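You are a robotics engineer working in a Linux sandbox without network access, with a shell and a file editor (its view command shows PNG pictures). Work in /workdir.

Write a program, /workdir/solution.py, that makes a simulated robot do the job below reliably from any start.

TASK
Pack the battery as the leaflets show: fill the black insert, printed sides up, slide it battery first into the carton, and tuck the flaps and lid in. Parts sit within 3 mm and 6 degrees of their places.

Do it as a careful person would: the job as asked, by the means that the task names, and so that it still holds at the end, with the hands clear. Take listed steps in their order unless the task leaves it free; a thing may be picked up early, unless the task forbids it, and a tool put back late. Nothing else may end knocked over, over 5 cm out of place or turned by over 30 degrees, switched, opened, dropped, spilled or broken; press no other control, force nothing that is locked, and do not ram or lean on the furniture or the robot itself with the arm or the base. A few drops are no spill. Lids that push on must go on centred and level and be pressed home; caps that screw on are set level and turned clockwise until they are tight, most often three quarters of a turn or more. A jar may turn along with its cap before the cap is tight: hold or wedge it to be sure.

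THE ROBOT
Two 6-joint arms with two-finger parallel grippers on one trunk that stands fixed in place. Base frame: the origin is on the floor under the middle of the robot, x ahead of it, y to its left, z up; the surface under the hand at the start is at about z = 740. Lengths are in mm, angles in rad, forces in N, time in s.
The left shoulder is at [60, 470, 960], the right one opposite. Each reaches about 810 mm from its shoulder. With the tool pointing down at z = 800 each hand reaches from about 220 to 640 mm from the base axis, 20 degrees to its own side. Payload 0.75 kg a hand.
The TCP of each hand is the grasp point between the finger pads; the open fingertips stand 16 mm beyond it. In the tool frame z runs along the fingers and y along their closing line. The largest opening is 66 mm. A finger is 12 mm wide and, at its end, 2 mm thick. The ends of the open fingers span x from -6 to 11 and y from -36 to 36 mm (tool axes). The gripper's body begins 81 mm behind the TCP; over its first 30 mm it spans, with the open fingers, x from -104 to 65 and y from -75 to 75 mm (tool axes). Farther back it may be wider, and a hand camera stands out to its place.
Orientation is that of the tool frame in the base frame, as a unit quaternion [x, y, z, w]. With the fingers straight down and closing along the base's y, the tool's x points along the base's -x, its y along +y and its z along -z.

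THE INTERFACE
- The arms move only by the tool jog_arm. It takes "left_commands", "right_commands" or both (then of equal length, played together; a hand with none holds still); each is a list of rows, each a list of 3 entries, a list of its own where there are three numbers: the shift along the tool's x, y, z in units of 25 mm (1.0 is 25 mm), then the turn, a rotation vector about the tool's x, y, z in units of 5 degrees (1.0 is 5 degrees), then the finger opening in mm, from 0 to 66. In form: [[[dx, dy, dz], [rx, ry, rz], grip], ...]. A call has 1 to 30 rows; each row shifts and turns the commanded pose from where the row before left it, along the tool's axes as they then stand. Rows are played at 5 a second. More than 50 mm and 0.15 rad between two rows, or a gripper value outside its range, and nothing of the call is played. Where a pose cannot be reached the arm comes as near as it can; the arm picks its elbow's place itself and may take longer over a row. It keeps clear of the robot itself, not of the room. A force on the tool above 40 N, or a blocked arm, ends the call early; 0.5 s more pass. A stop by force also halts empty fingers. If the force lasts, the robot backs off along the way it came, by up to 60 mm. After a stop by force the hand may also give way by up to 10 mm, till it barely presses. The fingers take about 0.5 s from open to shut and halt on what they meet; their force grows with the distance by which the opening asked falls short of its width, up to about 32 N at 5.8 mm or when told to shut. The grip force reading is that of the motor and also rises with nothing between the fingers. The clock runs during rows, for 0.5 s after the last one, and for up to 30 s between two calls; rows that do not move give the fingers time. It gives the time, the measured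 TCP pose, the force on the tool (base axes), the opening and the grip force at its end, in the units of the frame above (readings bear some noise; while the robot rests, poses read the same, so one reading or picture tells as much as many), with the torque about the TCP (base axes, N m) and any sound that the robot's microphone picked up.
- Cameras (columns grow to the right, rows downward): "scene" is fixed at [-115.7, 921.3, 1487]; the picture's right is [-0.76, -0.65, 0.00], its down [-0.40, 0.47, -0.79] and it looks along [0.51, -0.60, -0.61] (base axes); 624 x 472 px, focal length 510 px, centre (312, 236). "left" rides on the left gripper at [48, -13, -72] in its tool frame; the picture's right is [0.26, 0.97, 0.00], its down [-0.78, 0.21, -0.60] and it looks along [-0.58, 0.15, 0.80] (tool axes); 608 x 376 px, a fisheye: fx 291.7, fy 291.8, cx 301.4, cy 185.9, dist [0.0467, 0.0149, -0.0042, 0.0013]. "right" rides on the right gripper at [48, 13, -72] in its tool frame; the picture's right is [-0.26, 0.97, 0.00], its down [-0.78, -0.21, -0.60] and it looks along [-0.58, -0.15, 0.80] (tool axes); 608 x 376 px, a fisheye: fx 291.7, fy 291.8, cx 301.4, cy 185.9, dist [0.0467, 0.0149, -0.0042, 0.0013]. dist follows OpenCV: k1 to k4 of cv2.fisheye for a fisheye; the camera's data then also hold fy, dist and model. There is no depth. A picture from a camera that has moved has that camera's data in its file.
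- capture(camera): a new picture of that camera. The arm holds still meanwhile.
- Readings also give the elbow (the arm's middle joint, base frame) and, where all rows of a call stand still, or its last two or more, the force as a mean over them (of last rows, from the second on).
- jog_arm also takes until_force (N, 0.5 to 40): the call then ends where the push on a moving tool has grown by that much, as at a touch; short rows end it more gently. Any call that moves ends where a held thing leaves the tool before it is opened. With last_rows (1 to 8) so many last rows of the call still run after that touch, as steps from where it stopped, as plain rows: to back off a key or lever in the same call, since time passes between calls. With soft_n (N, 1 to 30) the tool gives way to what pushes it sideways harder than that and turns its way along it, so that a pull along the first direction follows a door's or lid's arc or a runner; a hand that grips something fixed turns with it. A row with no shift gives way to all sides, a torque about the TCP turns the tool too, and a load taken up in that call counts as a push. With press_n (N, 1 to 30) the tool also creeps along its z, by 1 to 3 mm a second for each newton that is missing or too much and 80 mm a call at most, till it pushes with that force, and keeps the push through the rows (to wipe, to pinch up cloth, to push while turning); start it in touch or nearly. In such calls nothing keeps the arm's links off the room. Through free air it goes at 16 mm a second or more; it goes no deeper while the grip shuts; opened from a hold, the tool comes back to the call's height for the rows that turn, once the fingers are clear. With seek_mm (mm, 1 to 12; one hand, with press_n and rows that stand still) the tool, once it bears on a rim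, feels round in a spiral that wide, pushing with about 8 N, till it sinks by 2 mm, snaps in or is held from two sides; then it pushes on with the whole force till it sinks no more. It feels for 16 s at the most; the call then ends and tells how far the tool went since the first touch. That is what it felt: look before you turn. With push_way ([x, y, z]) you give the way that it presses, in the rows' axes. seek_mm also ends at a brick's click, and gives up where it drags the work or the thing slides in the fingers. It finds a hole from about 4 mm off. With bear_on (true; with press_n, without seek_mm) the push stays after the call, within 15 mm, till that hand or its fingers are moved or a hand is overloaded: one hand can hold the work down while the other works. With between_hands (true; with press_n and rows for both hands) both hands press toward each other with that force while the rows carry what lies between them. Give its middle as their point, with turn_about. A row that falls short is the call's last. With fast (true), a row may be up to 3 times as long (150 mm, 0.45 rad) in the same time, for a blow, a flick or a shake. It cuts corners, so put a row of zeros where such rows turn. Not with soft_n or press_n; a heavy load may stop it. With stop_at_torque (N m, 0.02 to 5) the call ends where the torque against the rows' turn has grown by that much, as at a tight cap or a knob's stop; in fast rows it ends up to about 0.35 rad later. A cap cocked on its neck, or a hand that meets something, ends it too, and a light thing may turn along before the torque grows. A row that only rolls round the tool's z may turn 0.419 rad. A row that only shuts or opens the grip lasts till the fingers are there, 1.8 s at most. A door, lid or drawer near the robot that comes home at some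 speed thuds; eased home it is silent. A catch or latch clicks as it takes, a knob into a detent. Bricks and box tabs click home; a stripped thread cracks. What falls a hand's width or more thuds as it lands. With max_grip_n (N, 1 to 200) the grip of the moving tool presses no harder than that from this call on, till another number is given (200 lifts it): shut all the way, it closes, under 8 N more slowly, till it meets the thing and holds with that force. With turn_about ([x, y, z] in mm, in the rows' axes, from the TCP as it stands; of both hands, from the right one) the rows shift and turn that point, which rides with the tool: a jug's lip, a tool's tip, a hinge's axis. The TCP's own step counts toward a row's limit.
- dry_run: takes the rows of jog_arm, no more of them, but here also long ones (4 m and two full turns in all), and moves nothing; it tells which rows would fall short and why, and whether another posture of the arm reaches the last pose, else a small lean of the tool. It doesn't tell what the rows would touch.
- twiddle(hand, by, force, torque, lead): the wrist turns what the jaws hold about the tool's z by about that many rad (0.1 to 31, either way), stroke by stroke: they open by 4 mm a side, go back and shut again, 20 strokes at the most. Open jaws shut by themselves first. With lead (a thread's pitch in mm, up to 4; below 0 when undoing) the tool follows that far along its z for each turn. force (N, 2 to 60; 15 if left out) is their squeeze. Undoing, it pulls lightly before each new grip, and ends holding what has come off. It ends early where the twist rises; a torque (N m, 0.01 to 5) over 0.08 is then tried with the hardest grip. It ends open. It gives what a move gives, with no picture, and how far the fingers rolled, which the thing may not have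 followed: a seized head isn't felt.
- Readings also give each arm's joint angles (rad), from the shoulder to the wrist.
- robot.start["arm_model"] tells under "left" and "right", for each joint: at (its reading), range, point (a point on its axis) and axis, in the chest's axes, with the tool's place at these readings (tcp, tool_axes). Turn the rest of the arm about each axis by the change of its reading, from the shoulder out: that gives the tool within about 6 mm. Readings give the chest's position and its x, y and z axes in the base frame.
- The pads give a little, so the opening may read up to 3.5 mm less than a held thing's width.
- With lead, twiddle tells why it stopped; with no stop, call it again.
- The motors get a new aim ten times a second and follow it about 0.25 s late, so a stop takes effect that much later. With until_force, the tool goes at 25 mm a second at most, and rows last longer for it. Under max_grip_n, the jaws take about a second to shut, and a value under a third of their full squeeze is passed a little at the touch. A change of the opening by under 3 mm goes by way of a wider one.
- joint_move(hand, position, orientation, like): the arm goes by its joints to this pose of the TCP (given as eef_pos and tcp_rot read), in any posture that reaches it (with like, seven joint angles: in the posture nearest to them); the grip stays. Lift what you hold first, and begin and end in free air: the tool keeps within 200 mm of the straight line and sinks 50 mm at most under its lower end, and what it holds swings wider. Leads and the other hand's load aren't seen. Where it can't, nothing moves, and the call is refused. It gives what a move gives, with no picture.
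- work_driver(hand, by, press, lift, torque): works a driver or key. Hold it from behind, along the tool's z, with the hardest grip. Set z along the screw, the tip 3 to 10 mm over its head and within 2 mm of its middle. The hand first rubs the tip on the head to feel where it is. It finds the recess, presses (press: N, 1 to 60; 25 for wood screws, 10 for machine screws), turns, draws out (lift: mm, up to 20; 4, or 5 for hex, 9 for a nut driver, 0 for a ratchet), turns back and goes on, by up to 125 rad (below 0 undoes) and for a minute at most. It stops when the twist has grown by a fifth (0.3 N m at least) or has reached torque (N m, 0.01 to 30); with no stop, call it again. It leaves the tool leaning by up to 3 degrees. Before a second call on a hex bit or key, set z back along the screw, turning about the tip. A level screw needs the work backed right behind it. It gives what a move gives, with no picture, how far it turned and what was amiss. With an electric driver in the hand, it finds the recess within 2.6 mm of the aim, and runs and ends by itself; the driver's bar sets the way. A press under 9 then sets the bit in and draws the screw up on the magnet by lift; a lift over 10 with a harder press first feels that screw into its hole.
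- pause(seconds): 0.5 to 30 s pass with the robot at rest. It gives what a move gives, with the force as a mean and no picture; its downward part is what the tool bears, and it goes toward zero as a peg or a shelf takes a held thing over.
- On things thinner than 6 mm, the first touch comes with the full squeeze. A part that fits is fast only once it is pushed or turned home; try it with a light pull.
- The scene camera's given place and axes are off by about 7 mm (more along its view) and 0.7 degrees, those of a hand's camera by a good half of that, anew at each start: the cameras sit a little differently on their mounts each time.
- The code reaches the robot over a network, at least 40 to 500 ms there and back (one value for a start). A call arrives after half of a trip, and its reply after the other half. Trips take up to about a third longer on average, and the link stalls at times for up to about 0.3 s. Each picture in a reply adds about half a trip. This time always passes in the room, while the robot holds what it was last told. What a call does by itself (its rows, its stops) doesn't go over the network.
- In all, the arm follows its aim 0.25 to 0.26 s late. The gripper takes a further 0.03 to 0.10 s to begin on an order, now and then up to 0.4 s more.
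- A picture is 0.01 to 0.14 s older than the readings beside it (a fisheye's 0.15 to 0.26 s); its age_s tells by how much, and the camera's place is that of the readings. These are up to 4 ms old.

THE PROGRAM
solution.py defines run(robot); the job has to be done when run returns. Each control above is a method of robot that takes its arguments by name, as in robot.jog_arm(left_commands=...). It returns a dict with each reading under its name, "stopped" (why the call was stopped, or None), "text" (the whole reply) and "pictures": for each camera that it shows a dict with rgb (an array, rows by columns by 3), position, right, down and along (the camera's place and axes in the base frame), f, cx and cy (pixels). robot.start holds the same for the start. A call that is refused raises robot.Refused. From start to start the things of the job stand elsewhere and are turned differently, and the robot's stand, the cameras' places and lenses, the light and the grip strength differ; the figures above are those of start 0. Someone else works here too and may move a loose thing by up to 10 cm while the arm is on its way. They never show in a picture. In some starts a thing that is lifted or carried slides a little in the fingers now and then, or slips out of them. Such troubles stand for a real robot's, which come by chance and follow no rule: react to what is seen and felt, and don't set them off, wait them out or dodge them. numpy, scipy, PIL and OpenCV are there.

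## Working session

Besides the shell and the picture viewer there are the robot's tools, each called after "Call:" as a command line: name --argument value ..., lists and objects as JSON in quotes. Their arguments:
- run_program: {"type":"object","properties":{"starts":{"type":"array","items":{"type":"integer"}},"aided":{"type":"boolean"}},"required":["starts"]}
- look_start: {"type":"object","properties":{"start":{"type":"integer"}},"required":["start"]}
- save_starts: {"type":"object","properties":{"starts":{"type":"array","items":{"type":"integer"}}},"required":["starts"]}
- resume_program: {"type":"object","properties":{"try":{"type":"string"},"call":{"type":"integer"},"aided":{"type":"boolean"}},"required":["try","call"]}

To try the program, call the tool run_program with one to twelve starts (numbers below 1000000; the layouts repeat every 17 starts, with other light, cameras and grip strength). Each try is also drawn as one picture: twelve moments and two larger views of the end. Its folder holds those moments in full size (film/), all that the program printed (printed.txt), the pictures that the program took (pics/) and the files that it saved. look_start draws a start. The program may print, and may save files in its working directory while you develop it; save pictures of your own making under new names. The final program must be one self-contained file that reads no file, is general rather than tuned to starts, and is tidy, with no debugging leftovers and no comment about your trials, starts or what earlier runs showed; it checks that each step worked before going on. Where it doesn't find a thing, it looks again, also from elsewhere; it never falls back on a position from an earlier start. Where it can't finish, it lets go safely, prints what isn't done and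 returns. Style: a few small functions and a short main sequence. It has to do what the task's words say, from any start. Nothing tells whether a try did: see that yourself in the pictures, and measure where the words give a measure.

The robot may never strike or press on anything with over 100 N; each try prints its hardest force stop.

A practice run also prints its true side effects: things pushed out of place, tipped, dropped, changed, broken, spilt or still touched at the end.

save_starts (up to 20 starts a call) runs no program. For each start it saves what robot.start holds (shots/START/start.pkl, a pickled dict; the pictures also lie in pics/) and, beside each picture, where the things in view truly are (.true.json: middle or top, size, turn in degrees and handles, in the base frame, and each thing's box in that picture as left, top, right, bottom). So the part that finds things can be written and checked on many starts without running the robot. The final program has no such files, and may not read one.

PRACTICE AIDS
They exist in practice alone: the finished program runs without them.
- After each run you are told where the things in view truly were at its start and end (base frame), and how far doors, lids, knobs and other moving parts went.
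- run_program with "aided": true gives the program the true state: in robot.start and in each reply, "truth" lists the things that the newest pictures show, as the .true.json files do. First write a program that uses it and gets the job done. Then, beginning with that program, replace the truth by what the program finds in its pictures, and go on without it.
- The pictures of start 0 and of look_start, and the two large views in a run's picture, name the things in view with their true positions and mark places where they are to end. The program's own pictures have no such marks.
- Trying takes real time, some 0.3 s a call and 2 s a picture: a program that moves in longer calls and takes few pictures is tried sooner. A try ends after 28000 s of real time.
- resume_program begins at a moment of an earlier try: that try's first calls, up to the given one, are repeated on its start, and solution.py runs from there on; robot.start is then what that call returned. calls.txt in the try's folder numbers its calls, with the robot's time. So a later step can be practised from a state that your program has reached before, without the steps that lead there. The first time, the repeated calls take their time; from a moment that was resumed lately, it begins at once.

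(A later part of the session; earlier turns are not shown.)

Call:
run_program --starts '[3010,3011,3012,3013,3014,3015,3016,3017,3018,3019,3020,3027]' --aided true

```text
start 3010: the program ran to its end; ended at 473 s after 270 calls; force stops 0; side effects: none; picture: runs/111_start3010/film.png
truly, at the start (base frame, mm): pocket insert middle [335.0, 31.0, 747.0], turned -99.0 degrees; replacement battery middle [479.0, 58.0, 762.0], turned -88.0 degrees; warranty booklet middle [487.0, -132.0, 761.0], turned -88.0 degrees; adhesive strip pack middle [453.0, -43.0, 761.0], turned -88.0 degrees; adhesive strip pack middle [513.0, -41.0, 761.0], turned -88.0 degrees; open battery carton middle [370.0, 340.0, 780.0], turned 180.0 degrees; tuck tongue middle [370.0, 216.0, 768.0], turned to 80.0 degrees (shut -20.0, open 90.0); carton lid middle [370.0, 231.0, 769.0], turned to 100.0 degrees (shut 0.0, open 175.0); dust flap middle [426.0, 232.0, 781.0], turned to 105.0 degrees (shut 0.0, open 150.0); parts rest middle [483.0, -32.0, 750.0], turned -88.0 degrees; leaflet middle [675.0, -81.0, 873.0], turned -88.0 degrees; white cell nest middle [525.0, -438.0, 746.0], turned -90.0 degrees; blue cell nest middle [525.0, -523.0, 746.0], turned -90.0 degrees; slim sample battery middle [675.0, -447.0, 762.0], turned 0.0 degrees
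truly, at the end (base frame, mm): open battery carton middle [369.0, 340.0, 780.0], turned 180.0 degrees; tuck tongue middle [369.0, 243.0, 788.0], turned to -7.5 degrees (shut -20.0, open 90.0); carton lid middle [369.0, 238.0, 780.0], turned to 11.6 degrees (shut 0.0, open 175.0); white cell nest middle [525.0, -438.0, 746.0], turned -90.0 degrees; blue cell nest middle [525.0, -523.0, 746.0], turned -90.0 degrees; yellow cell nest middle [525.0, -608.0, 746.0], turned -90.0 degrees; slim sample battery middle [675.0, -447.0, 762.0], turned 0.0 degrees; short sample battery middle [675.0, -525.0, 762.0], turned 0.0 degrees; cell rest middle [675.0, -525.0, 750.0], turned -90.0 degrees; leaflet middle [736.0, 385.0, 873.0], turned -91.0 degrees; long sample battery middle [675.0, -603.0, 762.0], turned 0.0 degrees; folded red t-shirt middle [420.0, 798.0, 769.0], turned -89.0 degrees
truly, parts that move: tuck tongue turns from -20 (shut) to 90 (open) degrees: 80 at the start, -25 to 80.1 on the way, -7.5 at the end; carton lid turns from 0 (shut) to 175 (open) degrees: 100 at the start, -0 to 100.6 on the way, 11.6 at the end; dust flap turns from 0 (shut) to 150 (open) degrees: 105 at the start, 105 to 105 on the way, 105 at the end; dust flap turns from 0 (shut) to 150 (open) degrees: 105 at the start, 105 to 105 on the way, 105 at the end; dust flap turns from 0 (shut) to 150 (open) degrees: 105 at the start, -0 to 105 on the way, 36.7 at the end; dust flap turns from 0 (shut) to 150 (open) degrees: 105 at the start, 105 to 105 on the way, 105 at the end; dust flap turns from 0 (shut) to 150 (open) degrees: 105 at the start, 5.7 to 105 on the way, 5.7 at the end; dust flap turns from 0 (shut) to 150 (open) degrees: 105 at the start, -0 to 105 on the way, 5.7 at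 the end
#268 The battery is packed.
END insert [370.0, 338.0, 779.0] -91.0 0 | batt [-40.  -1.   9.] y1 t0 | book [49.  1.  8.] y0 t0

start 3011: the program ran to its end; ended at 544 s after 288 calls; force stops 0; side effects: none; picture: runs/111_start3011/film.png
truly, at the start (base frame, mm): pocket insert middle [345.0, -54.0, 747.0], turned 83.0 degrees; replacement battery middle [489.0, 77.0, 762.0], turned -93.0 degrees; warranty booklet middle [480.0, -113.0, 761.0], turned -93.0 degrees; adhesive strip pack middle [454.0, -22.0, 761.0], turned -93.0 degrees; adhesive strip pack middle [514.0, -25.0, 761.0], turned -93.0 degrees; open battery carton middle [370.0, 440.0, 780.0], turned 180.0 degrees; white cell nest middle [525.0, -338.0, 746.0], turned -90.0 degrees; parts rest middle [485.0, -13.0, 750.0], turned -93.0 degrees; tuck tongue middle [370.0, 316.0, 768.0], turned to 80.0 degrees (shut -20.0, open 90.0); carton lid middle [370.0, 331.0, 769.0], turned to 100.0 degrees (shut 0.0, open 175.0); blue cell nest middle [525.0, -423.0, 746.0], turned -90.0 degrees; dust flap middle [426.0, 332.0, 781.0], turned to 105.0 degrees (shut 0.0, open 150.0); slim sample battery middle [675.0, -347.0, 762.0], turned 0.0 degrees; leaflet middle [721.0, 26.0, 873.0], turned -90.0 degrees; yellow cell nest middle [525.0, -508.0, 746.0], turned -90.0 degrees; short sample battery middle [675.0, -425.0, 762.0], turned 0.0 degrees
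truly, at the end (base frame, mm): open battery carton middle [370.0, 440.0, 780.0], turned 180.0 degrees; tuck tongue middle [370.0, 344.0, 788.0], turned to -7.3 degrees (shut -20.0, open 90.0); carton lid middle [370.0, 338.0, 780.0], turned to 11.3 degrees (shut 0.0, open 175.0); leaflet middle [603.0, 482.0, 873.0], turned -97.0 degrees; blue cell nest middle [525.0, -423.0, 746.0], turned -90.0 degrees; yellow cell nest middle [525.0, -508.0, 746.0], turned -90.0 degrees; white cell nest middle [525.0, -338.0, 746.0], turned -90.0 degrees; short sample battery middle [675.0, -425.0, 762.0], turned 0.0 degrees; long sample battery middle [675.0, -503.0, 762.0], turned 0.0 degrees; slim sample battery middle [675.0, -347.0, 762.0], turned 0.0 degrees; cell rest middle [675.0, -425.0, 750.0], turned -90.0 degrees
truly, parts that move: tuck tongue turns from -20 (shut) to 90 (open) degrees: 80 at the start, -25 to 80.1 on the way, -7.3 at the end; carton lid turns from 0 (shut) to 175 (open) degrees: 100 at the start, -0 to 100.2 on the way, 11.3 at the end; dust flap turns from 0 (shut) to 150 (open) degrees: 105 at the start, 5.6 to 105 on the way, 5.6 at the end; dust flap turns from 0 (shut) to 150 (open) degrees: 105 at the start, -0 to 105 on the way, 5.6 at the end; dust flap turns from 0 (shut) to 150 (open) degrees: 105 at the start, -0 to 105 on the way, 43 at the end; dust flap turns from 0 (shut) to 150 (open) degrees: 105 at the start, 105 to 105 on the way, 105 at the end; dust flap turns from 0 (shut) to 150 (open) degrees: 105 at the start, 105 to 105 on the way, 105 at the end; dust flap turns from 0 (shut) to 150 (open) degrees: 105 at the start, 105 to 105 on the way, 105 at the end
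#286 The battery is packed.
END insert [371.0, 439.0, 779.0] -91.0 0 | batt [-41.   0.   9.] y0 t0 | book [50.  1.  8.] y-1 t0

start 3012: the program ran to its end; ended at 561 s after 269 calls; force stops 0; side effects: none; picture: runs/111_start3012/film.png
truly, at the start (base frame, mm): pocket insert middle [255.0, 59.0, 747.0], turned -95.0 degrees; replacement battery middle [392.0, 47.0, 762.0], turned -79.0 degrees; warranty booklet middle [430.0, -139.0, 761.0], turned -79.0 degrees; adhesive strip pack middle [383.0, -57.0, 761.0], turned -79.0 degrees; adhesive strip pack middle [441.0, -45.0, 761.0], turned -79.0 degrees; open battery carton middle [320.0, 340.0, 780.0], turned 180.0 degrees; dust flap middle [376.0, 232.0, 781.0], turned to 105.0 degrees (shut 0.0, open 150.0); dust flap middle [264.0, 232.0, 781.0], turned to 105.0 degrees (shut 0.0, open 150.0); tuck tongue middle [320.0, 216.0, 768.0], turned to 80.0 degrees (shut -20.0, open 90.0); carton lid middle [320.0, 231.0, 769.0], turned to 100.0 degrees (shut 0.0, open 175.0); parts rest middle [410.0, -41.0, 750.0], turned -79.0 degrees; leaflet middle [655.0, 375.0, 873.0], turned -82.0 degrees
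truly, at the end (base frame, mm): open battery carton middle [320.0, 340.0, 780.0], turned 180.0 degrees; tuck tongue middle [320.0, 244.0, 788.0], turned to -7.1 degrees (shut -20.0, open 90.0); white cell nest middle [475.0, -438.0, 746.0], turned -90.0 degrees; carton lid middle [320.0, 238.0, 780.0], turned to 11.2 degrees (shut 0.0, open 175.0); blue cell nest middle [475.0, -523.0, 746.0], turned -90.0 degrees; yellow cell nest middle [475.0, -608.0, 746.0], turned -90.0 degrees; leaflet middle [655.0, 375.0, 873.0], turned -82.0 degrees; slim sample battery middle [625.0, -447.0, 762.0], turned 0.0 degrees; short sample battery middle [625.0, -525.0, 762.0], turned 0.0 degrees; cell rest middle [625.0, -525.0, 750.0], turned -90.0 degrees; long sample battery middle [625.0, -603.0, 762.0], turned 0.0 degrees; folded red t-shirt middle [370.0, 798.0, 769.0], turned -89.0 degrees; folded grey t-shirt middle [366.0, 788.0, 749.0], turned -91.0 degrees
truly, parts that move: dust flap turns from 0 (shut) to 150 (open) degrees: 105 at the start, -0 to 105 on the way, 5.6 at the end; dust flap turns from 0 (shut) to 150 (open) degrees: 105 at the start, 5.6 to 105 on the way, 5.6 at the end; tuck tongue turns from -20 (shut) to 90 (open) degrees: 80 at the start, -25 to 80.1 on the way, -7.1 at the end; carton lid turns from 0 (shut) to 175 (open) degrees: 100 at the start, -0 to 105.3 on the way, 11.2 at the end; dust flap turns from 0 (shut) to 150 (open) degrees: 105 at the start, 5.6 to 105 on the way, 5.6 at the end; dust flap turns from 0 (shut) to 150 (open) degrees: 105 at the start, -0 to 105 on the way, 1.7 at the end; dust flap turns from 0 (shut) to 150 (open) degrees: 105 at the start, 105 to 105 on the way, 105 at the end; dust flap turns from 0 (shut)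 to 150 (open) degrees: 105 at the start, 105 to 105 on the way, 105 at the end
#267 The battery is packed.
END insert [322.0, 341.0, 779.0] -90.0 0 | batt [-39.   1.   9.] y0 t0 | book [51.  0.  8.] y-1 t0

start 3013: the program ran to its end; ended at 546 s after 304 calls; force stops 0; side effects: none; picture: runs/111_start3013/film.png
truly, at the start (base frame, mm): pocket insert middle [242.0, 241.0, 747.0], turned -99.0 degrees; replacement battery middle [450.0, 200.0, 762.0], turned -91.0 degrees; warranty booklet middle [447.0, 10.0, 761.0], turned -91.0 degrees; adhesive strip pack middle [419.0, 101.0, 761.0], turned -91.0 degrees; adhesive strip pack middle [479.0, 100.0, 761.0], turned -91.0 degrees; open battery carton middle [320.0, 490.0, 780.0], turned 180.0 degrees; carton lid middle [320.0, 381.0, 769.0], turned to 100.0 degrees (shut 0.0, open 175.0); dust flap middle [264.0, 382.0, 781.0], turned to 105.0 degrees (shut 0.0, open 150.0); tuck tongue middle [320.0, 366.0, 768.0], turned to 80.0 degrees (shut -20.0, open 90.0); yellow cell nest middle [475.0, -458.0, 746.0], turned -90.0 degrees; blue cell nest middle [475.0, -373.0, 746.0], turned -90.0 degrees; short sample battery middle [625.0, -375.0, 762.0], turned 0.0 degrees; white cell nest middle [475.0, -288.0, 746.0], turned -90.0 degrees; cell rest middle [625.0, -375.0, 750.0], turned -90.0 degrees; leaflet middle [673.0, 528.0, 873.0], turned -101.0 degrees; slim sample battery middle [625.0, -297.0, 762.0], turned 0.0 degrees
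truly, at the end (base frame, mm): open battery carton middle [320.0, 490.0, 780.0], turned 180.0 degrees; tuck tongue middle [320.0, 394.0, 788.0], turned to -7.1 degrees (shut -20.0, open 90.0); carton lid middle [320.0, 388.0, 780.0], turned to 11.2 degrees (shut 0.0, open 175.0); yellow cell nest middle [475.0, -458.0, 746.0], turned -90.0 degrees; blue cell nest middle [475.0, -373.0, 746.0], turned -90.0 degrees; white cell nest middle [475.0, -288.0, 746.0], turned -90.0 degrees; long sample battery middle [625.0, -453.0, 762.0], turned 0.0 degrees; short sample battery middle [625.0, -375.0, 762.0], turned 0.0 degrees; cell rest middle [625.0, -375.0, 750.0], turned -90.0 degrees; leaflet middle [673.0, 528.0, 873.0], turned -101.0 degrees; slim sample battery middle [625.0, -297.0, 762.0], turned 0.0 degrees; parts rest middle [449.0, 110.0, 750.0], turned -91.0 degrees
truly, parts that move: carton lid turns from 0 (shut) to 175 (open) degrees: 100 at the start, -0 to 100.3 on the way, 11.2 at the end; dust flap turns from 0 (shut) to 150 (open) degrees: 105 at the start, 105 to 105 on the way, 105 at the end; tuck tongue turns from -20 (shut) to 90 (open) degrees: 80 at the start, -25 to 80 on the way, -7.1 at the end; dust flap turns from 0 (shut) to 150 (open) degrees: 105 at the start, -0 to 105 on the way, 42.7 at the end; dust flap turns from 0 (shut) to 150 (open) degrees: 105 at the start, -0 to 105 on the way, 5.6 at the end; dust flap turns from 0 (shut) to 150 (open) degrees: 105 at the start, 105 to 105 on the way, 105 at the end; dust flap turns from 0 (shut) to 150 (open) degrees: 105 at the start, 105 to 105 on the way, 105 at the end; dust flap turns from 0 (shut) to 150 (open) degrees: 105 at the start, 1.7 to 105 on the way, 5.6 at the end
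#126 Trying again: row 12 (left hand): the held thing left the tool
#302 The battery is packed.
no end truth list index out of range

start 3014: the program ran to its end; ended at 433 s after 253 calls; force stops 0; side effects: none; picture: runs/111_start3014/film.png
truly, at the start (base frame, mm): pocket insert middle [331.0, 127.0, 747.0], turned -102.0 degrees; replacement battery middle [490.0, 247.0, 762.0], turned -91.0 degrees; warranty booklet middle [486.0, 57.0, 761.0], turned -91.0 degrees; adhesive strip pack middle [458.0, 148.0, 761.0], turned -91.0 degrees; adhesive strip pack middle [518.0, 147.0, 761.0], turned -91.0 degrees; open battery carton middle [420.0, 440.0, 780.0], turned 180.0 degrees; tuck tongue middle [420.0, 316.0, 768.0], turned to 80.0 degrees (shut -20.0, open 90.0); carton lid middle [420.0, 331.0, 769.0], turned to 100.0 degrees (shut 0.0, open 175.0); dust flap middle [476.0, 332.0, 781.0], turned to 105.0 degrees (shut 0.0, open 150.0); parts rest middle [488.0, 157.0, 750.0], turned -91.0 degrees; leaflet middle [728.0, 488.0, 873.0], turned -88.0 degrees
truly, at the end (base frame, mm): open battery carton middle [420.0, 440.0, 780.0], turned 180.0 degrees; tuck tongue middle [420.0, 344.0, 788.0], turned to -7.3 degrees (shut -20.0, open 90.0); carton lid middle [420.0, 338.0, 780.0], turned to 11.4 degrees (shut 0.0, open 175.0); blue cell nest middle [575.0, -423.0, 746.0], turned -90.0 degrees; yellow cell nest middle [575.0, -508.0, 746.0], turned -90.0 degrees; white cell nest middle [575.0, -338.0, 746.0], turned -90.0 degrees; parts rest middle [488.0, 157.0, 750.0], turned -91.0 degrees; leaflet middle [728.0, 488.0, 873.0], turned -88.0 degrees
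truly, parts that move: tuck tongue turns from -20 (shut) to 90 (open) degrees: 80 at the start, -25 to 80 on the way, -7.3 at the end; carton lid turns from 0 (shut) to 175 (open) degrees: 100 at the start, -0 to 100.2 on the way, 11.4 at the end; dust flap turns from 0 (shut) to 150 (open) degrees: 105 at the start, 105 to 105 on the way, 105 at the end; dust flap turns from 0 (shut) to 150 (open) degrees: 105 at the start, -0 to 105 on the way, 5.7 at the end; dust flap turns from 0 (shut) to 150 (open) degrees: 105 at the start, 105 to 105 on the way, 105 at the end; dust flap turns from 0 (shut) to 150 (open) degrees: 105 at the start, -0 to 105 on the way, 5.7 at the end; dust flap turns from 0 (shut) to 150 (open) degrees: 105 at the start, 105 to 105 on the way, 105 at the end; dust flap turns from 0 (shut) to 150 (open) degrees: 105 at the start, 105 to 105 on the way, 105 at the end
#251 The battery is packed.
END insert [419.0, 440.0, 779.0] -90.0 0 | book [50.  1.  8.] y0 t0

start 3015: the program ran to its end; ended at 546 s after 246 calls; force stops 0; side effects: none; picture: runs/111_start3015/film.png
truly, at the start (base frame, mm): pocket insert middle [270.0, 175.0, 747.0], turned -78.0 degrees; replacement battery middle [421.0, 94.0, 762.0], turned -87.0 degrees; warranty booklet middle [429.0, -95.0, 761.0], turned -87.0 degrees; adhesive strip pack middle [395.0, -7.0, 761.0], turned -87.0 degrees; adhesive strip pack middle [455.0, -4.0, 761.0], turned -87.0 degrees; open battery carton middle [320.0, 390.0, 780.0], turned 180.0 degrees; dust flap middle [264.0, 282.0, 781.0], turned to 105.0 degrees (shut 0.0, open 150.0); dust flap middle [376.0, 282.0, 781.0], turned to 105.0 degrees (shut 0.0, open 150.0); tuck tongue middle [320.0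, 266.0, 768.0], turned to 80.0 degrees (shut -20.0, open 90.0); carton lid middle [320.0, 281.0, 769.0], turned to 100.0 degrees (shut 0.0, open 175.0); parts rest middle [425.0, 4.0, 750.0], turned -87.0 degrees; leaflet middle [615.0, -35.0, 873.0], turned -95.0 degrees
truly, at the end (base frame, mm): open battery carton middle [320.0, 390.0, 780.0], turned 180.0 degrees; tuck tongue middle [320.0, 294.0, 788.0], turned to -7.2 degrees (shut -20.0, open 90.0); carton lid middle [320.0, 288.0, 780.0], turned to 11.3 degrees (shut 0.0, open 175.0); white cell nest middle [475.0, -388.0, 746.0], turned -90.0 degrees; blue cell nest middle [475.0, -473.0, 746.0], turned -90.0 degrees; yellow cell nest middle [475.0, -558.0, 746.0], turned -90.0 degrees; leaflet middle [633.0, 426.0, 873.0], turned -88.0 degrees; slim sample battery middle [625.0, -397.0, 762.0], turned 0.0 degrees; short sample battery middle [625.0, -475.0, 762.0], turned 0.0 degrees; cell rest middle [625.0, -475.0, 750.0], turned -90.0 degrees; long sample battery middle [625.0, -553.0, 762.0], turned 0.0 degrees
truly, parts that move: dust flap turns from 0 (shut) to 150 (open) degrees: 105 at the start, -0 to 105 on the way, 5.6 at the end; dust flap turns from 0 (shut) to 150 (open) degrees: 105 at the start, 105 to 105 on the way, 105 at the end; tuck tongue turns from -20 (shut) to 90 (open) degrees: 80 at the start, -25 to 80.1 on the way, -7.2 at the end; carton lid turns from 0 (shut) to 175 (open) degrees: 100 at the start, -0 to 100.3 on the way, 11.3 at the end; dust flap turns from 0 (shut) to 150 (open) degrees: 105 at the start, 5.6 to 105 on the way, 5.6 at the end; dust flap turns from 0 (shut) to 150 (open) degrees: 105 at the start, 105 to 105 on the way, 105 at the end; dust flap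 turns from 0 (shut) to 150 (open) degrees: 105 at the start, -0 to 105 on the way, 5.6 at the end; dust flap turns from 0 (shut) to 150 (open) degrees: 105 at the start, 1.7 to 105 on the way, 1.7 at the end
#244 The battery is packed.
END insert [320.0, 389.0, 779.0] -90.0 0 | batt [-40.   0.   9.] y0 t0 | book [50. -0.  8.] y0 t0

start 3016: the program ran to its end; ended at 601 s after 297 calls; force stops 0; side effects: none; picture: runs/111_start3016/film.png
truly, at the start (base frame, mm): pocket insert middle [237.0, 213.0, 747.0], turned -111.0 degrees; replacement battery middle [449.0, 154.0, 762.0], turned -88.0 degrees; warranty booklet middle [457.0, -35.0, 761.0], turned -88.0 degrees; adhesive strip pack middle [423.0, 53.0, 761.0], turned -88.0 degrees; adhesive strip pack middle [483.0, 56.0, 761.0], turned -88.0 degrees; open battery carton middle [320.0, 490.0, 780.0], turned 180.0 degrees; dust flap middle [376.0, 382.0, 781.0], turned to 105.0 degrees (shut 0.0, open 150.0); tuck tongue middle [320.0, 366.0, 768.0], turned to 80.0 degrees (shut -20.0, open 90.0); carton lid middle [320.0, 381.0, 769.0], turned to 100.0 degrees (shut 0.0, open 175.0); leaflet middle [549.0, 523.0, 873.0], turned -97.0 degrees; dust flap middle [264.0, 382.0, 781.0], turned to 105.0 degrees (shut 0.0, open 150.0); parts rest middle [452.0, 65.0, 750.0], turned -88.0 degrees; leaflet middle [656.0, 64.0, 873.0], turned -86.0 degrees; white cell nest middle [475.0, -288.0, 746.0], turned -90.0 degrees
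truly, at the end (base frame, mm): open battery carton middle [320.0, 490.0, 780.0], turned 180.0 degrees; tuck tongue middle [320.0, 394.0, 788.0], turned to -7.3 degrees (shut -20.0, open 90.0); carton lid middle [320.0, 388.0, 780.0], turned to 11.4 degrees (shut 0.0, open 175.0); leaflet middle [549.0, 523.0, 873.0], turned -97.0 degrees; yellow cell nest middle [475.0, -458.0, 746.0], turned -90.0 degrees; blue cell nest middle [475.0, -373.0, 746.0], turned -90.0 degrees; white cell nest middle [475.0, -288.0, 746.0], turned -90.0 degrees; long sample battery middle [625.0, -453.0, 762.0], turned 0.0 degrees; short sample battery middle [625.0, -375.0, 762.0], turned 0.0 degrees; cell rest middle [625.0, -375.0, 750.0], turned -90.0 degrees; slim sample battery middle [625.0, -297.0, 762.0], turned 0.0 degrees
truly, parts that move: dust flap turns from 0 (shut) to 150 (open) degrees: 105 at the start, 105 to 105 on the way, 105 at the end; tuck tongue turns from -20 (shut) to 90 (open) degrees: 80 at the start, -25 to 80.1 on the way, -7.3 at the end; carton lid turns from 0 (shut) to 175 (open) degrees: 100 at the start, -0 to 100.3 on the way, 11.4 at the end; dust flap turns from 0 (shut) to 150 (open) degrees: 105 at the start, -0 to 105 on the way, 5.7 at the end; dust flap turns from 0 (shut) to 150 (open) degrees: 105 at the start, 5.7 to 105 on the way, 5.7 at the end; dust flap turns from 0 (shut) to 150 (open) degrees: 105 at the start, 105 to 105 on the way, 105 at the end; dust flap turns from 0 (shut) to 150 (open) degrees: 105 at the start, 105 to 105 on the way, 105 at the end; dust flap turns from 0 (shut) to 150 (open) degrees: 105 at the start, 105 to 105 on the way, 105 at the end
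#25 Trying again: the insert is not where it was
#295 The battery is packed.
END insert [318.0, 489.0, 779.0] -90.0 0 | batt [-40.   0.   9.] y0 t0 | book [51.  1.  8.] y0 t0

start 3017: the program ran to its end; ended at 529 s after 287 calls; force stops 0; side effects: none; picture: runs/111_start3017/film.png
truly, at the start (base frame, mm): pocket insert middle [302.0, 167.0, 747.0], turned -88.0 degrees; replacement battery middle [444.0, 164.0, 762.0], turned -84.0 degrees; warranty booklet middle [463.0, -25.0, 761.0], turned -84.0 degrees; adhesive strip pack middle [424.0, 61.0, 761.0], turned -84.0 degrees; adhesive strip pack middle [484.0, 68.0, 761.0], turned -84.0 degrees; open battery carton middle [370.0, 490.0, 780.0], turned 180.0 degrees; dust flap middle [314.0, 382.0, 781.0], turned to 105.0 degrees (shut 0.0, open 150.0); tuck tongue middle [370.0, 366.0, 768.0], turned to 80.0 degrees (shut -20.0, open 90.0); carton lid middle [370.0, 381.0, 769.0], turned to 100.0 degrees (shut 0.0, open 175.0); dust flap middle [426.0, 382.0, 781.0], turned to 105.0 degrees (shut 0.0, open 150.0); parts rest middle [453.0, 75.0, 750.0], turned -84.0 degrees; leaflet middle [646.0, 530.0, 873.0], turned -86.0 degrees; white cell nest middle [525.0, -288.0, 746.0], turned -90.0 degrees
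truly, at the end (base frame, mm): open battery carton middle [369.0, 490.0, 780.0], turned -180.0 degrees; tuck tongue middle [369.0, 394.0, 788.0], turned to -7.2 degrees (shut -20.0, open 90.0); carton lid middle [369.0, 388.0, 780.0], turned to 11.3 degrees (shut 0.0, open 175.0); yellow cell nest middle [525.0, -458.0, 746.0], turned -90.0 degrees; blue cell nest middle [525.0, -373.0, 746.0], turned -90.0 degrees; white cell nest middle [525.0, -288.0, 746.0], turned -90.0 degrees; leaflet middle [646.0, 530.0, 873.0], turned -86.0 degrees; long sample battery middle [675.0, -453.0, 762.0], turned 0.0 degrees; short sample battery middle [675.0, -375.0, 762.0], turned 0.0 degrees; cell rest middle [675.0, -375.0, 750.0], turned -90.0 degrees; slim sample battery middle [675.0, -297.0, 762.0], turned 0.0 degrees
truly, parts that move: dust flap turns from 0 (shut) to 150 (open) degrees: 105 at the start, 1.7 to 105 on the way, 5.6 at the end; tuck tongue turns from -20 (shut) to 90 (open) degrees: 80 at the start, -25 to 80 on the way, -7.2 at the end; carton lid turns from 0 (shut) to 175 (open) degrees: 100 at the start, -0 to 100.5 on the way, 11.3 at the end; dust flap turns from 0 (shut) to 150 (open) degrees: 105 at the start, 105 to 105 on the way, 105 at the end; dust flap turns from 0 (shut) to 150 (open) degrees: 105 at the start, 5.6 to 105 on the way, 5.6 at the end; dust flap turns from 0 (shut) to 150 (open) degrees: 105 at the start, -0 to 105 on the way, 5.6 at the end; dust flap turns from 0 (shut) to 150 (open) degrees: 105 at the start, 105 to 105 on the way, 105 at the end; dust flap turns from 0 (shut) to 150 (open) degrees: 105 at the start, 105 to 105 on the way, 105 at the end
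#36 Trying again: row 12 (left hand): the held thing left the tool
#285 The battery is packed.
END insert [370.0, 490.0, 779.0] -91.0 0 | batt [-40.   0.   9.] y0 t0 | book [51. -0.  8.] y0 t0

start 3018: the program ran to its end; ended at 528 s after 294 calls; force stops 0; side effects: none; picture: runs/111_start3018/film.png
truly, at the start (base frame, mm): pocket insert middle [248.0, -57.0, 747.0], turned -103.0 degrees; replacement battery middle [434.0, 79.0, 762.0], turned -95.0 degrees; warranty booklet middle [417.0, -110.0, 761.0], turned -95.0 degrees; adhesive strip pack middle [395.0, -18.0, 761.0], turned -95.0 degrees; adhesive strip pack middle [455.0, -23.0, 761.0], turned -95.0 degrees; open battery carton middle [320.0, 340.0, 780.0], turned 180.0 degrees; white cell nest middle [475.0, -438.0, 746.0], turned -90.0 degrees; tuck tongue middle [320.0, 216.0, 768.0], turned to 80.0 degrees (shut -20.0, open 90.0); carton lid middle [320.0, 231.0, 769.0], turned to 100.0 degrees (shut 0.0, open 175.0); dust flap middle [376.0, 232.0, 781.0], turned to 105.0 degrees (shut 0.0, open 150.0); parts rest middle [426.0, -10.0, 750.0], turned -95.0 degrees; blue cell nest middle [475.0, -523.0, 746.0], turned -90.0 degrees; slim sample battery middle [625.0, -447.0, 762.0], turned 0.0 degrees; leaflet middle [650.0, -89.0, 873.0], turned -89.0 degrees; short sample battery middle [625.0, -525.0, 762.0], turned 0.0 degrees; cell rest middle [625.0, -525.0, 750.0], turned -90.0 degrees
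truly, at the end (base frame, mm): open battery carton middle [320.0, 340.0, 780.0], turned 180.0 degrees; tuck tongue middle [320.0, 244.0, 788.0], turned to -7.2 degrees (shut -20.0, open 90.0); white cell nest middle [475.0, -438.0, 746.0], turned -90.0 degrees; carton lid middle [320.0, 238.0, 780.0], turned to 11.3 degrees (shut 0.0, open 175.0); blue cell nest middle [475.0, -523.0, 746.0], turned -90.0 degrees; yellow cell nest middle [475.0, -608.0, 746.0], turned -90.0 degrees; leaflet middle [629.0, 370.0, 873.0], turned -90.0 degrees; slim sample battery middle [625.0, -447.0, 762.0], turned 0.0 degrees; short sample battery middle [625.0, -525.0, 762.0], turned 0.0 degrees; cell rest middle [625.0, -525.0, 750.0], turned -90.0 degrees; long sample battery middle [625.0, -603.0, 762.0], turned 0.0 degrees; folded red t-shirt middle [370.0, 798.0, 769.0], turned -89.0 degrees; folded grey t-shirt middle [366.0, 788.0, 749.0], turned -91.0 degrees
truly, parts that move: tuck tongue turns from -20 (shut) to 90 (open) degrees: 80 at the start, -25 to 80 on the way, -7.2 at the end; carton lid turns from 0 (shut) to 175 (open) degrees: 100 at the start, -0 to 107.1 on the way, 11.3 at the end; dust flap turns from 0 (shut) to 150 (open) degrees: 105 at the start, 5.6 to 105 on the way, 5.6 at the end; dust flap turns from 0 (shut) to 150 (open) degrees: 105 at the start, 105 to 105 on the way, 105 at the end; dust flap turns from 0 (shut) to 150 (open) degrees: 105 at the start, -0 to 105 on the way, 5.6 at the end; dust flap turns from 0 (shut) to 150 (open) degrees: 105 at the start, 105 to 105 on the way, 105 at the end; dust flap turns from 0 (shut) to 150 (open) degrees: 105 at the start, 105 to 105 on the way, 105 at the end; dust flap turns from 0 (shut) to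 150 (open) degrees: 105 at the start, -0 to 105 on the way, 5.6 at the end
#292 The battery is packed.
END insert [320.0, 341.0, 779.0] -90.0 0 | batt [-39.   0.   9.] y0 t0 | book [51. -1.  8.] y-1 t0

start 3019: the program ran to its end; ended at 540 s after 262 calls; force stops 0; side effects: none; picture: runs/111_start3019/film.png
truly, at the start (base frame, mm): pocket insert middle [338.0, 189.0, 747.0], turned -79.0 degrees; replacement battery middle [542.0, 271.0, 762.0], turned -105.0 degrees; warranty booklet middle [493.0, 88.0, 761.0], turned -105.0 degrees; adhesive strip pack middle [487.0, 182.0, 761.0], turned -105.0 degrees; adhesive strip pack middle [545.0, 167.0, 761.0], turned -105.0 degrees; open battery carton middle [420.0, 490.0, 780.0], turned 180.0 degrees; tuck tongue middle [420.0, 366.0, 768.0], turned to 80.0 degrees (shut -20.0, open 90.0); carton lid middle [420.0, 381.0, 769.0], turned to 100.0 degrees (shut 0.0, open 175.0); dust flap middle [476.0, 382.0, 781.0], turned to 105.0 degrees (shut 0.0, open 150.0); parts rest middle [519.0, 184.0, 750.0], turned -105.0 degrees; leaflet middle [745.0, 73.0, 873.0], turned -93.0 degrees; white cell nest middle [575.0, -288.0, 746.0], turned -90.0 degrees
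truly, at the end (base frame, mm): open battery carton middle [420.0, 490.0, 780.0], turned -180.0 degrees; tuck tongue middle [420.0, 394.0, 788.0], turned to -7.0 degrees (shut -20.0, open 90.0); carton lid middle [420.0, 388.0, 780.0], turned to 11.0 degrees (shut 0.0, open 175.0); yellow cell nest middle [575.0, -458.0, 746.0], turned -90.0 degrees; blue cell nest middle [575.0, -373.0, 746.0], turned -90.0 degrees; white cell nest middle [575.0, -288.0, 746.0], turned -90.0 degrees; parts rest middle [519.0, 184.0, 750.0], turned -105.0 degrees; leaflet middle [735.0, 521.0, 873.0], turned -90.0 degrees
truly, parts that move: tuck tongue turns from -20 (shut) to 90 (open) degrees: 80 at the start, -25 to 80.1 on the way, -7 at the end; carton lid turns from 0 (shut) to 175 (open) degrees: 100 at the start, -0 to 100.2 on the way, 11 at the end; dust flap turns from 0 (shut) to 150 (open) degrees: 105 at the start, 105 to 105 on the way, 105 at the end; dust flap turns from 0 (shut) to 150 (open) degrees: 105 at the start, 105 to 105 on the way, 105 at the end; dust flap turns from 0 (shut) to 150 (open) degrees: 105 at the start, -0 to 105 on the way, 5.5 at the end; dust flap turns from 0 (shut) to 150 (open) degrees: 105 at the start, -0 to 105 on the way, 5.5 at the end
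#260 The battery is packed.
END insert [420.0, 489.0, 779.0] -90.0 0 | book [51.  0.  8.] y0 t0

start 3020: the program ran to its end; ended at 770 s after 377 calls; force stops 0; side effects: none; picture: runs/111_start3020/film.png
truly, at the start (base frame, mm): pocket insert middle [389.0, -64.0, 747.0], turned 91.0 degrees; replacement battery middle [568.0, 184.0, 762.0], turned -96.0 degrees; warranty booklet middle [548.0, -5.0, 761.0], turned -96.0 degrees; adhesive strip pack middle [528.0, 88.0, 761.0], turned -96.0 degrees; adhesive strip pack middle [587.0, 81.0, 761.0], turned -96.0 degrees; open battery carton middle [470.0, 390.0, 780.0], turned 180.0 degrees; dust flap middle [414.0, 282.0, 781.0], turned to 105.0 degrees (shut 0.0, open 150.0); tuck tongue middle [470.0, 266.0, 768.0], turned to 80.0 degrees (shut -20.0, open 90.0); carton lid middle [470.0, 281.0, 769.0], turned to 100.0 degrees (shut 0.0, open 175.0); dust flap middle [526.0, 282.0, 781.0], turned to 105.0 degrees (shut 0.0, open 150.0); parts rest middle [559.0, 94.0, 750.0], turned -96.0 degrees
truly, at the end (base frame, mm): open battery carton middle [469.0, 390.0, 780.0], turned 180.0 degrees; tuck tongue middle [469.0, 293.0, 788.0], turned to -7.5 degrees (shut -20.0, open 90.0); carton lid middle [469.0, 288.0, 780.0], turned to 11.7 degrees (shut 0.0, open 175.0); white cell nest middle [625.0, -388.0, 746.0], turned -90.0 degrees; blue cell nest middle [625.0, -473.0, 746.0], turned -90.0 degrees; yellow cell nest middle [625.0, -558.0, 746.0], turned -90.0 degrees
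truly, parts that move: dust flap turns from 0 (shut) to 150 (open) degrees: 105 at the start, -0 to 105 on the way, 30.4 at the end; tuck tongue turns from -20 (shut) to 90 (open) degrees: 80 at the start, -25 to 80.1 on the way, -7.5 at the end; carton lid turns from 0 (shut) to 175 (open) degrees: 100 at the start, -0 to 100.2 on the way, 11.7 at the end; dust flap turns from 0 (shut) to 150 (open) degrees: 105 at the start, 105 to 105 on the way, 105 at the end; dust flap turns from 0 (shut) to 150 (open) degrees: 105 at the start, 5.8 to 105 on the way, 5.8 at the end; dust flap turns from 0 (shut) to 150 (open) degrees: 105 at the start, -0 to 105 on the way, 5.8 at the end; dust flap turns from 0 (shut) to 150 (open) degrees: 105 at the start, 105 to 105 on the way, 105 at the end; dust flap turns from 0 (shut) to 150 (open) degrees: 105 at the start, 105 to 105 on the way, 105 at the end
#150 Trying again: row 11 (left hand): the held thing left the tool
#195 Trying again: the booklet had to be nudged
#375 The battery is packed.
END insert [467.0, 390.0, 779.0] -90.0 0 | book [51. -1.  8.] y0 t0

start 3027: the program ran to its end; ended at 478 s after 264 calls; force stops 0; side effects: none; picture: runs/111_start3027/film.png
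truly, at the start (base frame, mm): pocket insert middle [335.0, 31.0, 747.0], turned -99.0 degrees; replacement battery middle [479.0, 58.0, 762.0], turned -88.0 degrees; warranty booklet middle [487.0, -132.0, 761.0], turned -88.0 degrees; adhesive strip pack middle [453.0, -43.0, 761.0], turned -88.0 degrees; adhesive strip pack middle [513.0, -41.0, 761.0], turned -88.0 degrees; open battery carton middle [370.0, 340.0, 780.0], turned 180.0 degrees; dust flap middle [314.0, 232.0, 781.0], turned to 105.0 degrees (shut 0.0, open 150.0); tuck tongue middle [370.0, 216.0, 768.0], turned to 80.0 degrees (shut -20.0, open 90.0); carton lid middle [370.0, 231.0, 769.0], turned to 100.0 degrees (shut 0.0, open 175.0); dust flap middle [426.0, 232.0, 781.0], turned to 105.0 degrees (shut 0.0, open 150.0); parts rest middle [483.0, -32.0, 750.0], turned -88.0 degrees; leaflet middle [675.0, -81.0, 873.0], turned -88.0 degrees; white cell nest middle [525.0, -438.0, 746.0], turned -90.0 degrees
truly, at the end (base frame, mm): open battery carton middle [369.0, 340.0, 780.0], turned 180.0 degrees; tuck tongue middle [369.0, 244.0, 788.0], turned to -7.3 degrees (shut -20.0, open 90.0); carton lid middle [369.0, 238.0, 780.0], turned to 11.3 degrees (shut 0.0, open 175.0); white cell nest middle [525.0, -438.0, 746.0], turned -90.0 degrees; blue cell nest middle [525.0, -523.0, 746.0], turned -90.0 degrees; yellow cell nest middle [525.0, -608.0, 746.0], turned -90.0 degrees; slim sample battery middle [675.0, -447.0, 762.0], turned 0.0 degrees; short sample battery middle [675.0, -525.0, 762.0], turned 0.0 degrees; cell rest middle [675.0, -525.0, 750.0], turned -90.0 degrees; leaflet middle [736.0, 385.0, 873.0], turned -91.0 degrees; folded red t-shirt middle [420.0, 798.0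, 769.0], turned -89.0 degrees; long sample battery middle [675.0, -603.0, 762.0], turned 0.0 degrees
truly, parts that move: dust flap turns from 0 (shut) to 150 (open) degrees: 105 at the start, 105 to 105 on the way, 105 at the end; tuck tongue turns from -20 (shut) to 90 (open) degrees: 80 at the start, -25 to 80.1 on the way, -7.3 at the end; carton lid turns from 0 (shut) to 175 (open) degrees: 100 at the start, -0 to 100.2 on the way, 11.3 at the end; dust flap turns from 0 (shut) to 150 (open) degrees: 105 at the start, 105 to 105 on the way, 105 at the end; dust flap turns from 0 (shut) to 150 (open) degrees: 105 at the start, 105 to 105 on the way, 105 at the end; dust flap turns from 0 (shut) to 150 (open) degrees: 105 at the start, -0 to 105 on the way, 5.6 at the end; dust flap turns from 0 (shut) to 150 (open) degrees: 105 at the start, 105 to 105 on the way, 105 at the end; dust flap turns from 0 (shut) to 150 (open) degrees: 105 at the start, 105 to 105 on the way, 105 at the end
#262 The battery is packed.
END insert [370.0, 339.0, 779.0] -91.0 0 | batt [-40.  -1.   9.] y0 t0 | book [49. -0.  8.] y0 t0
```

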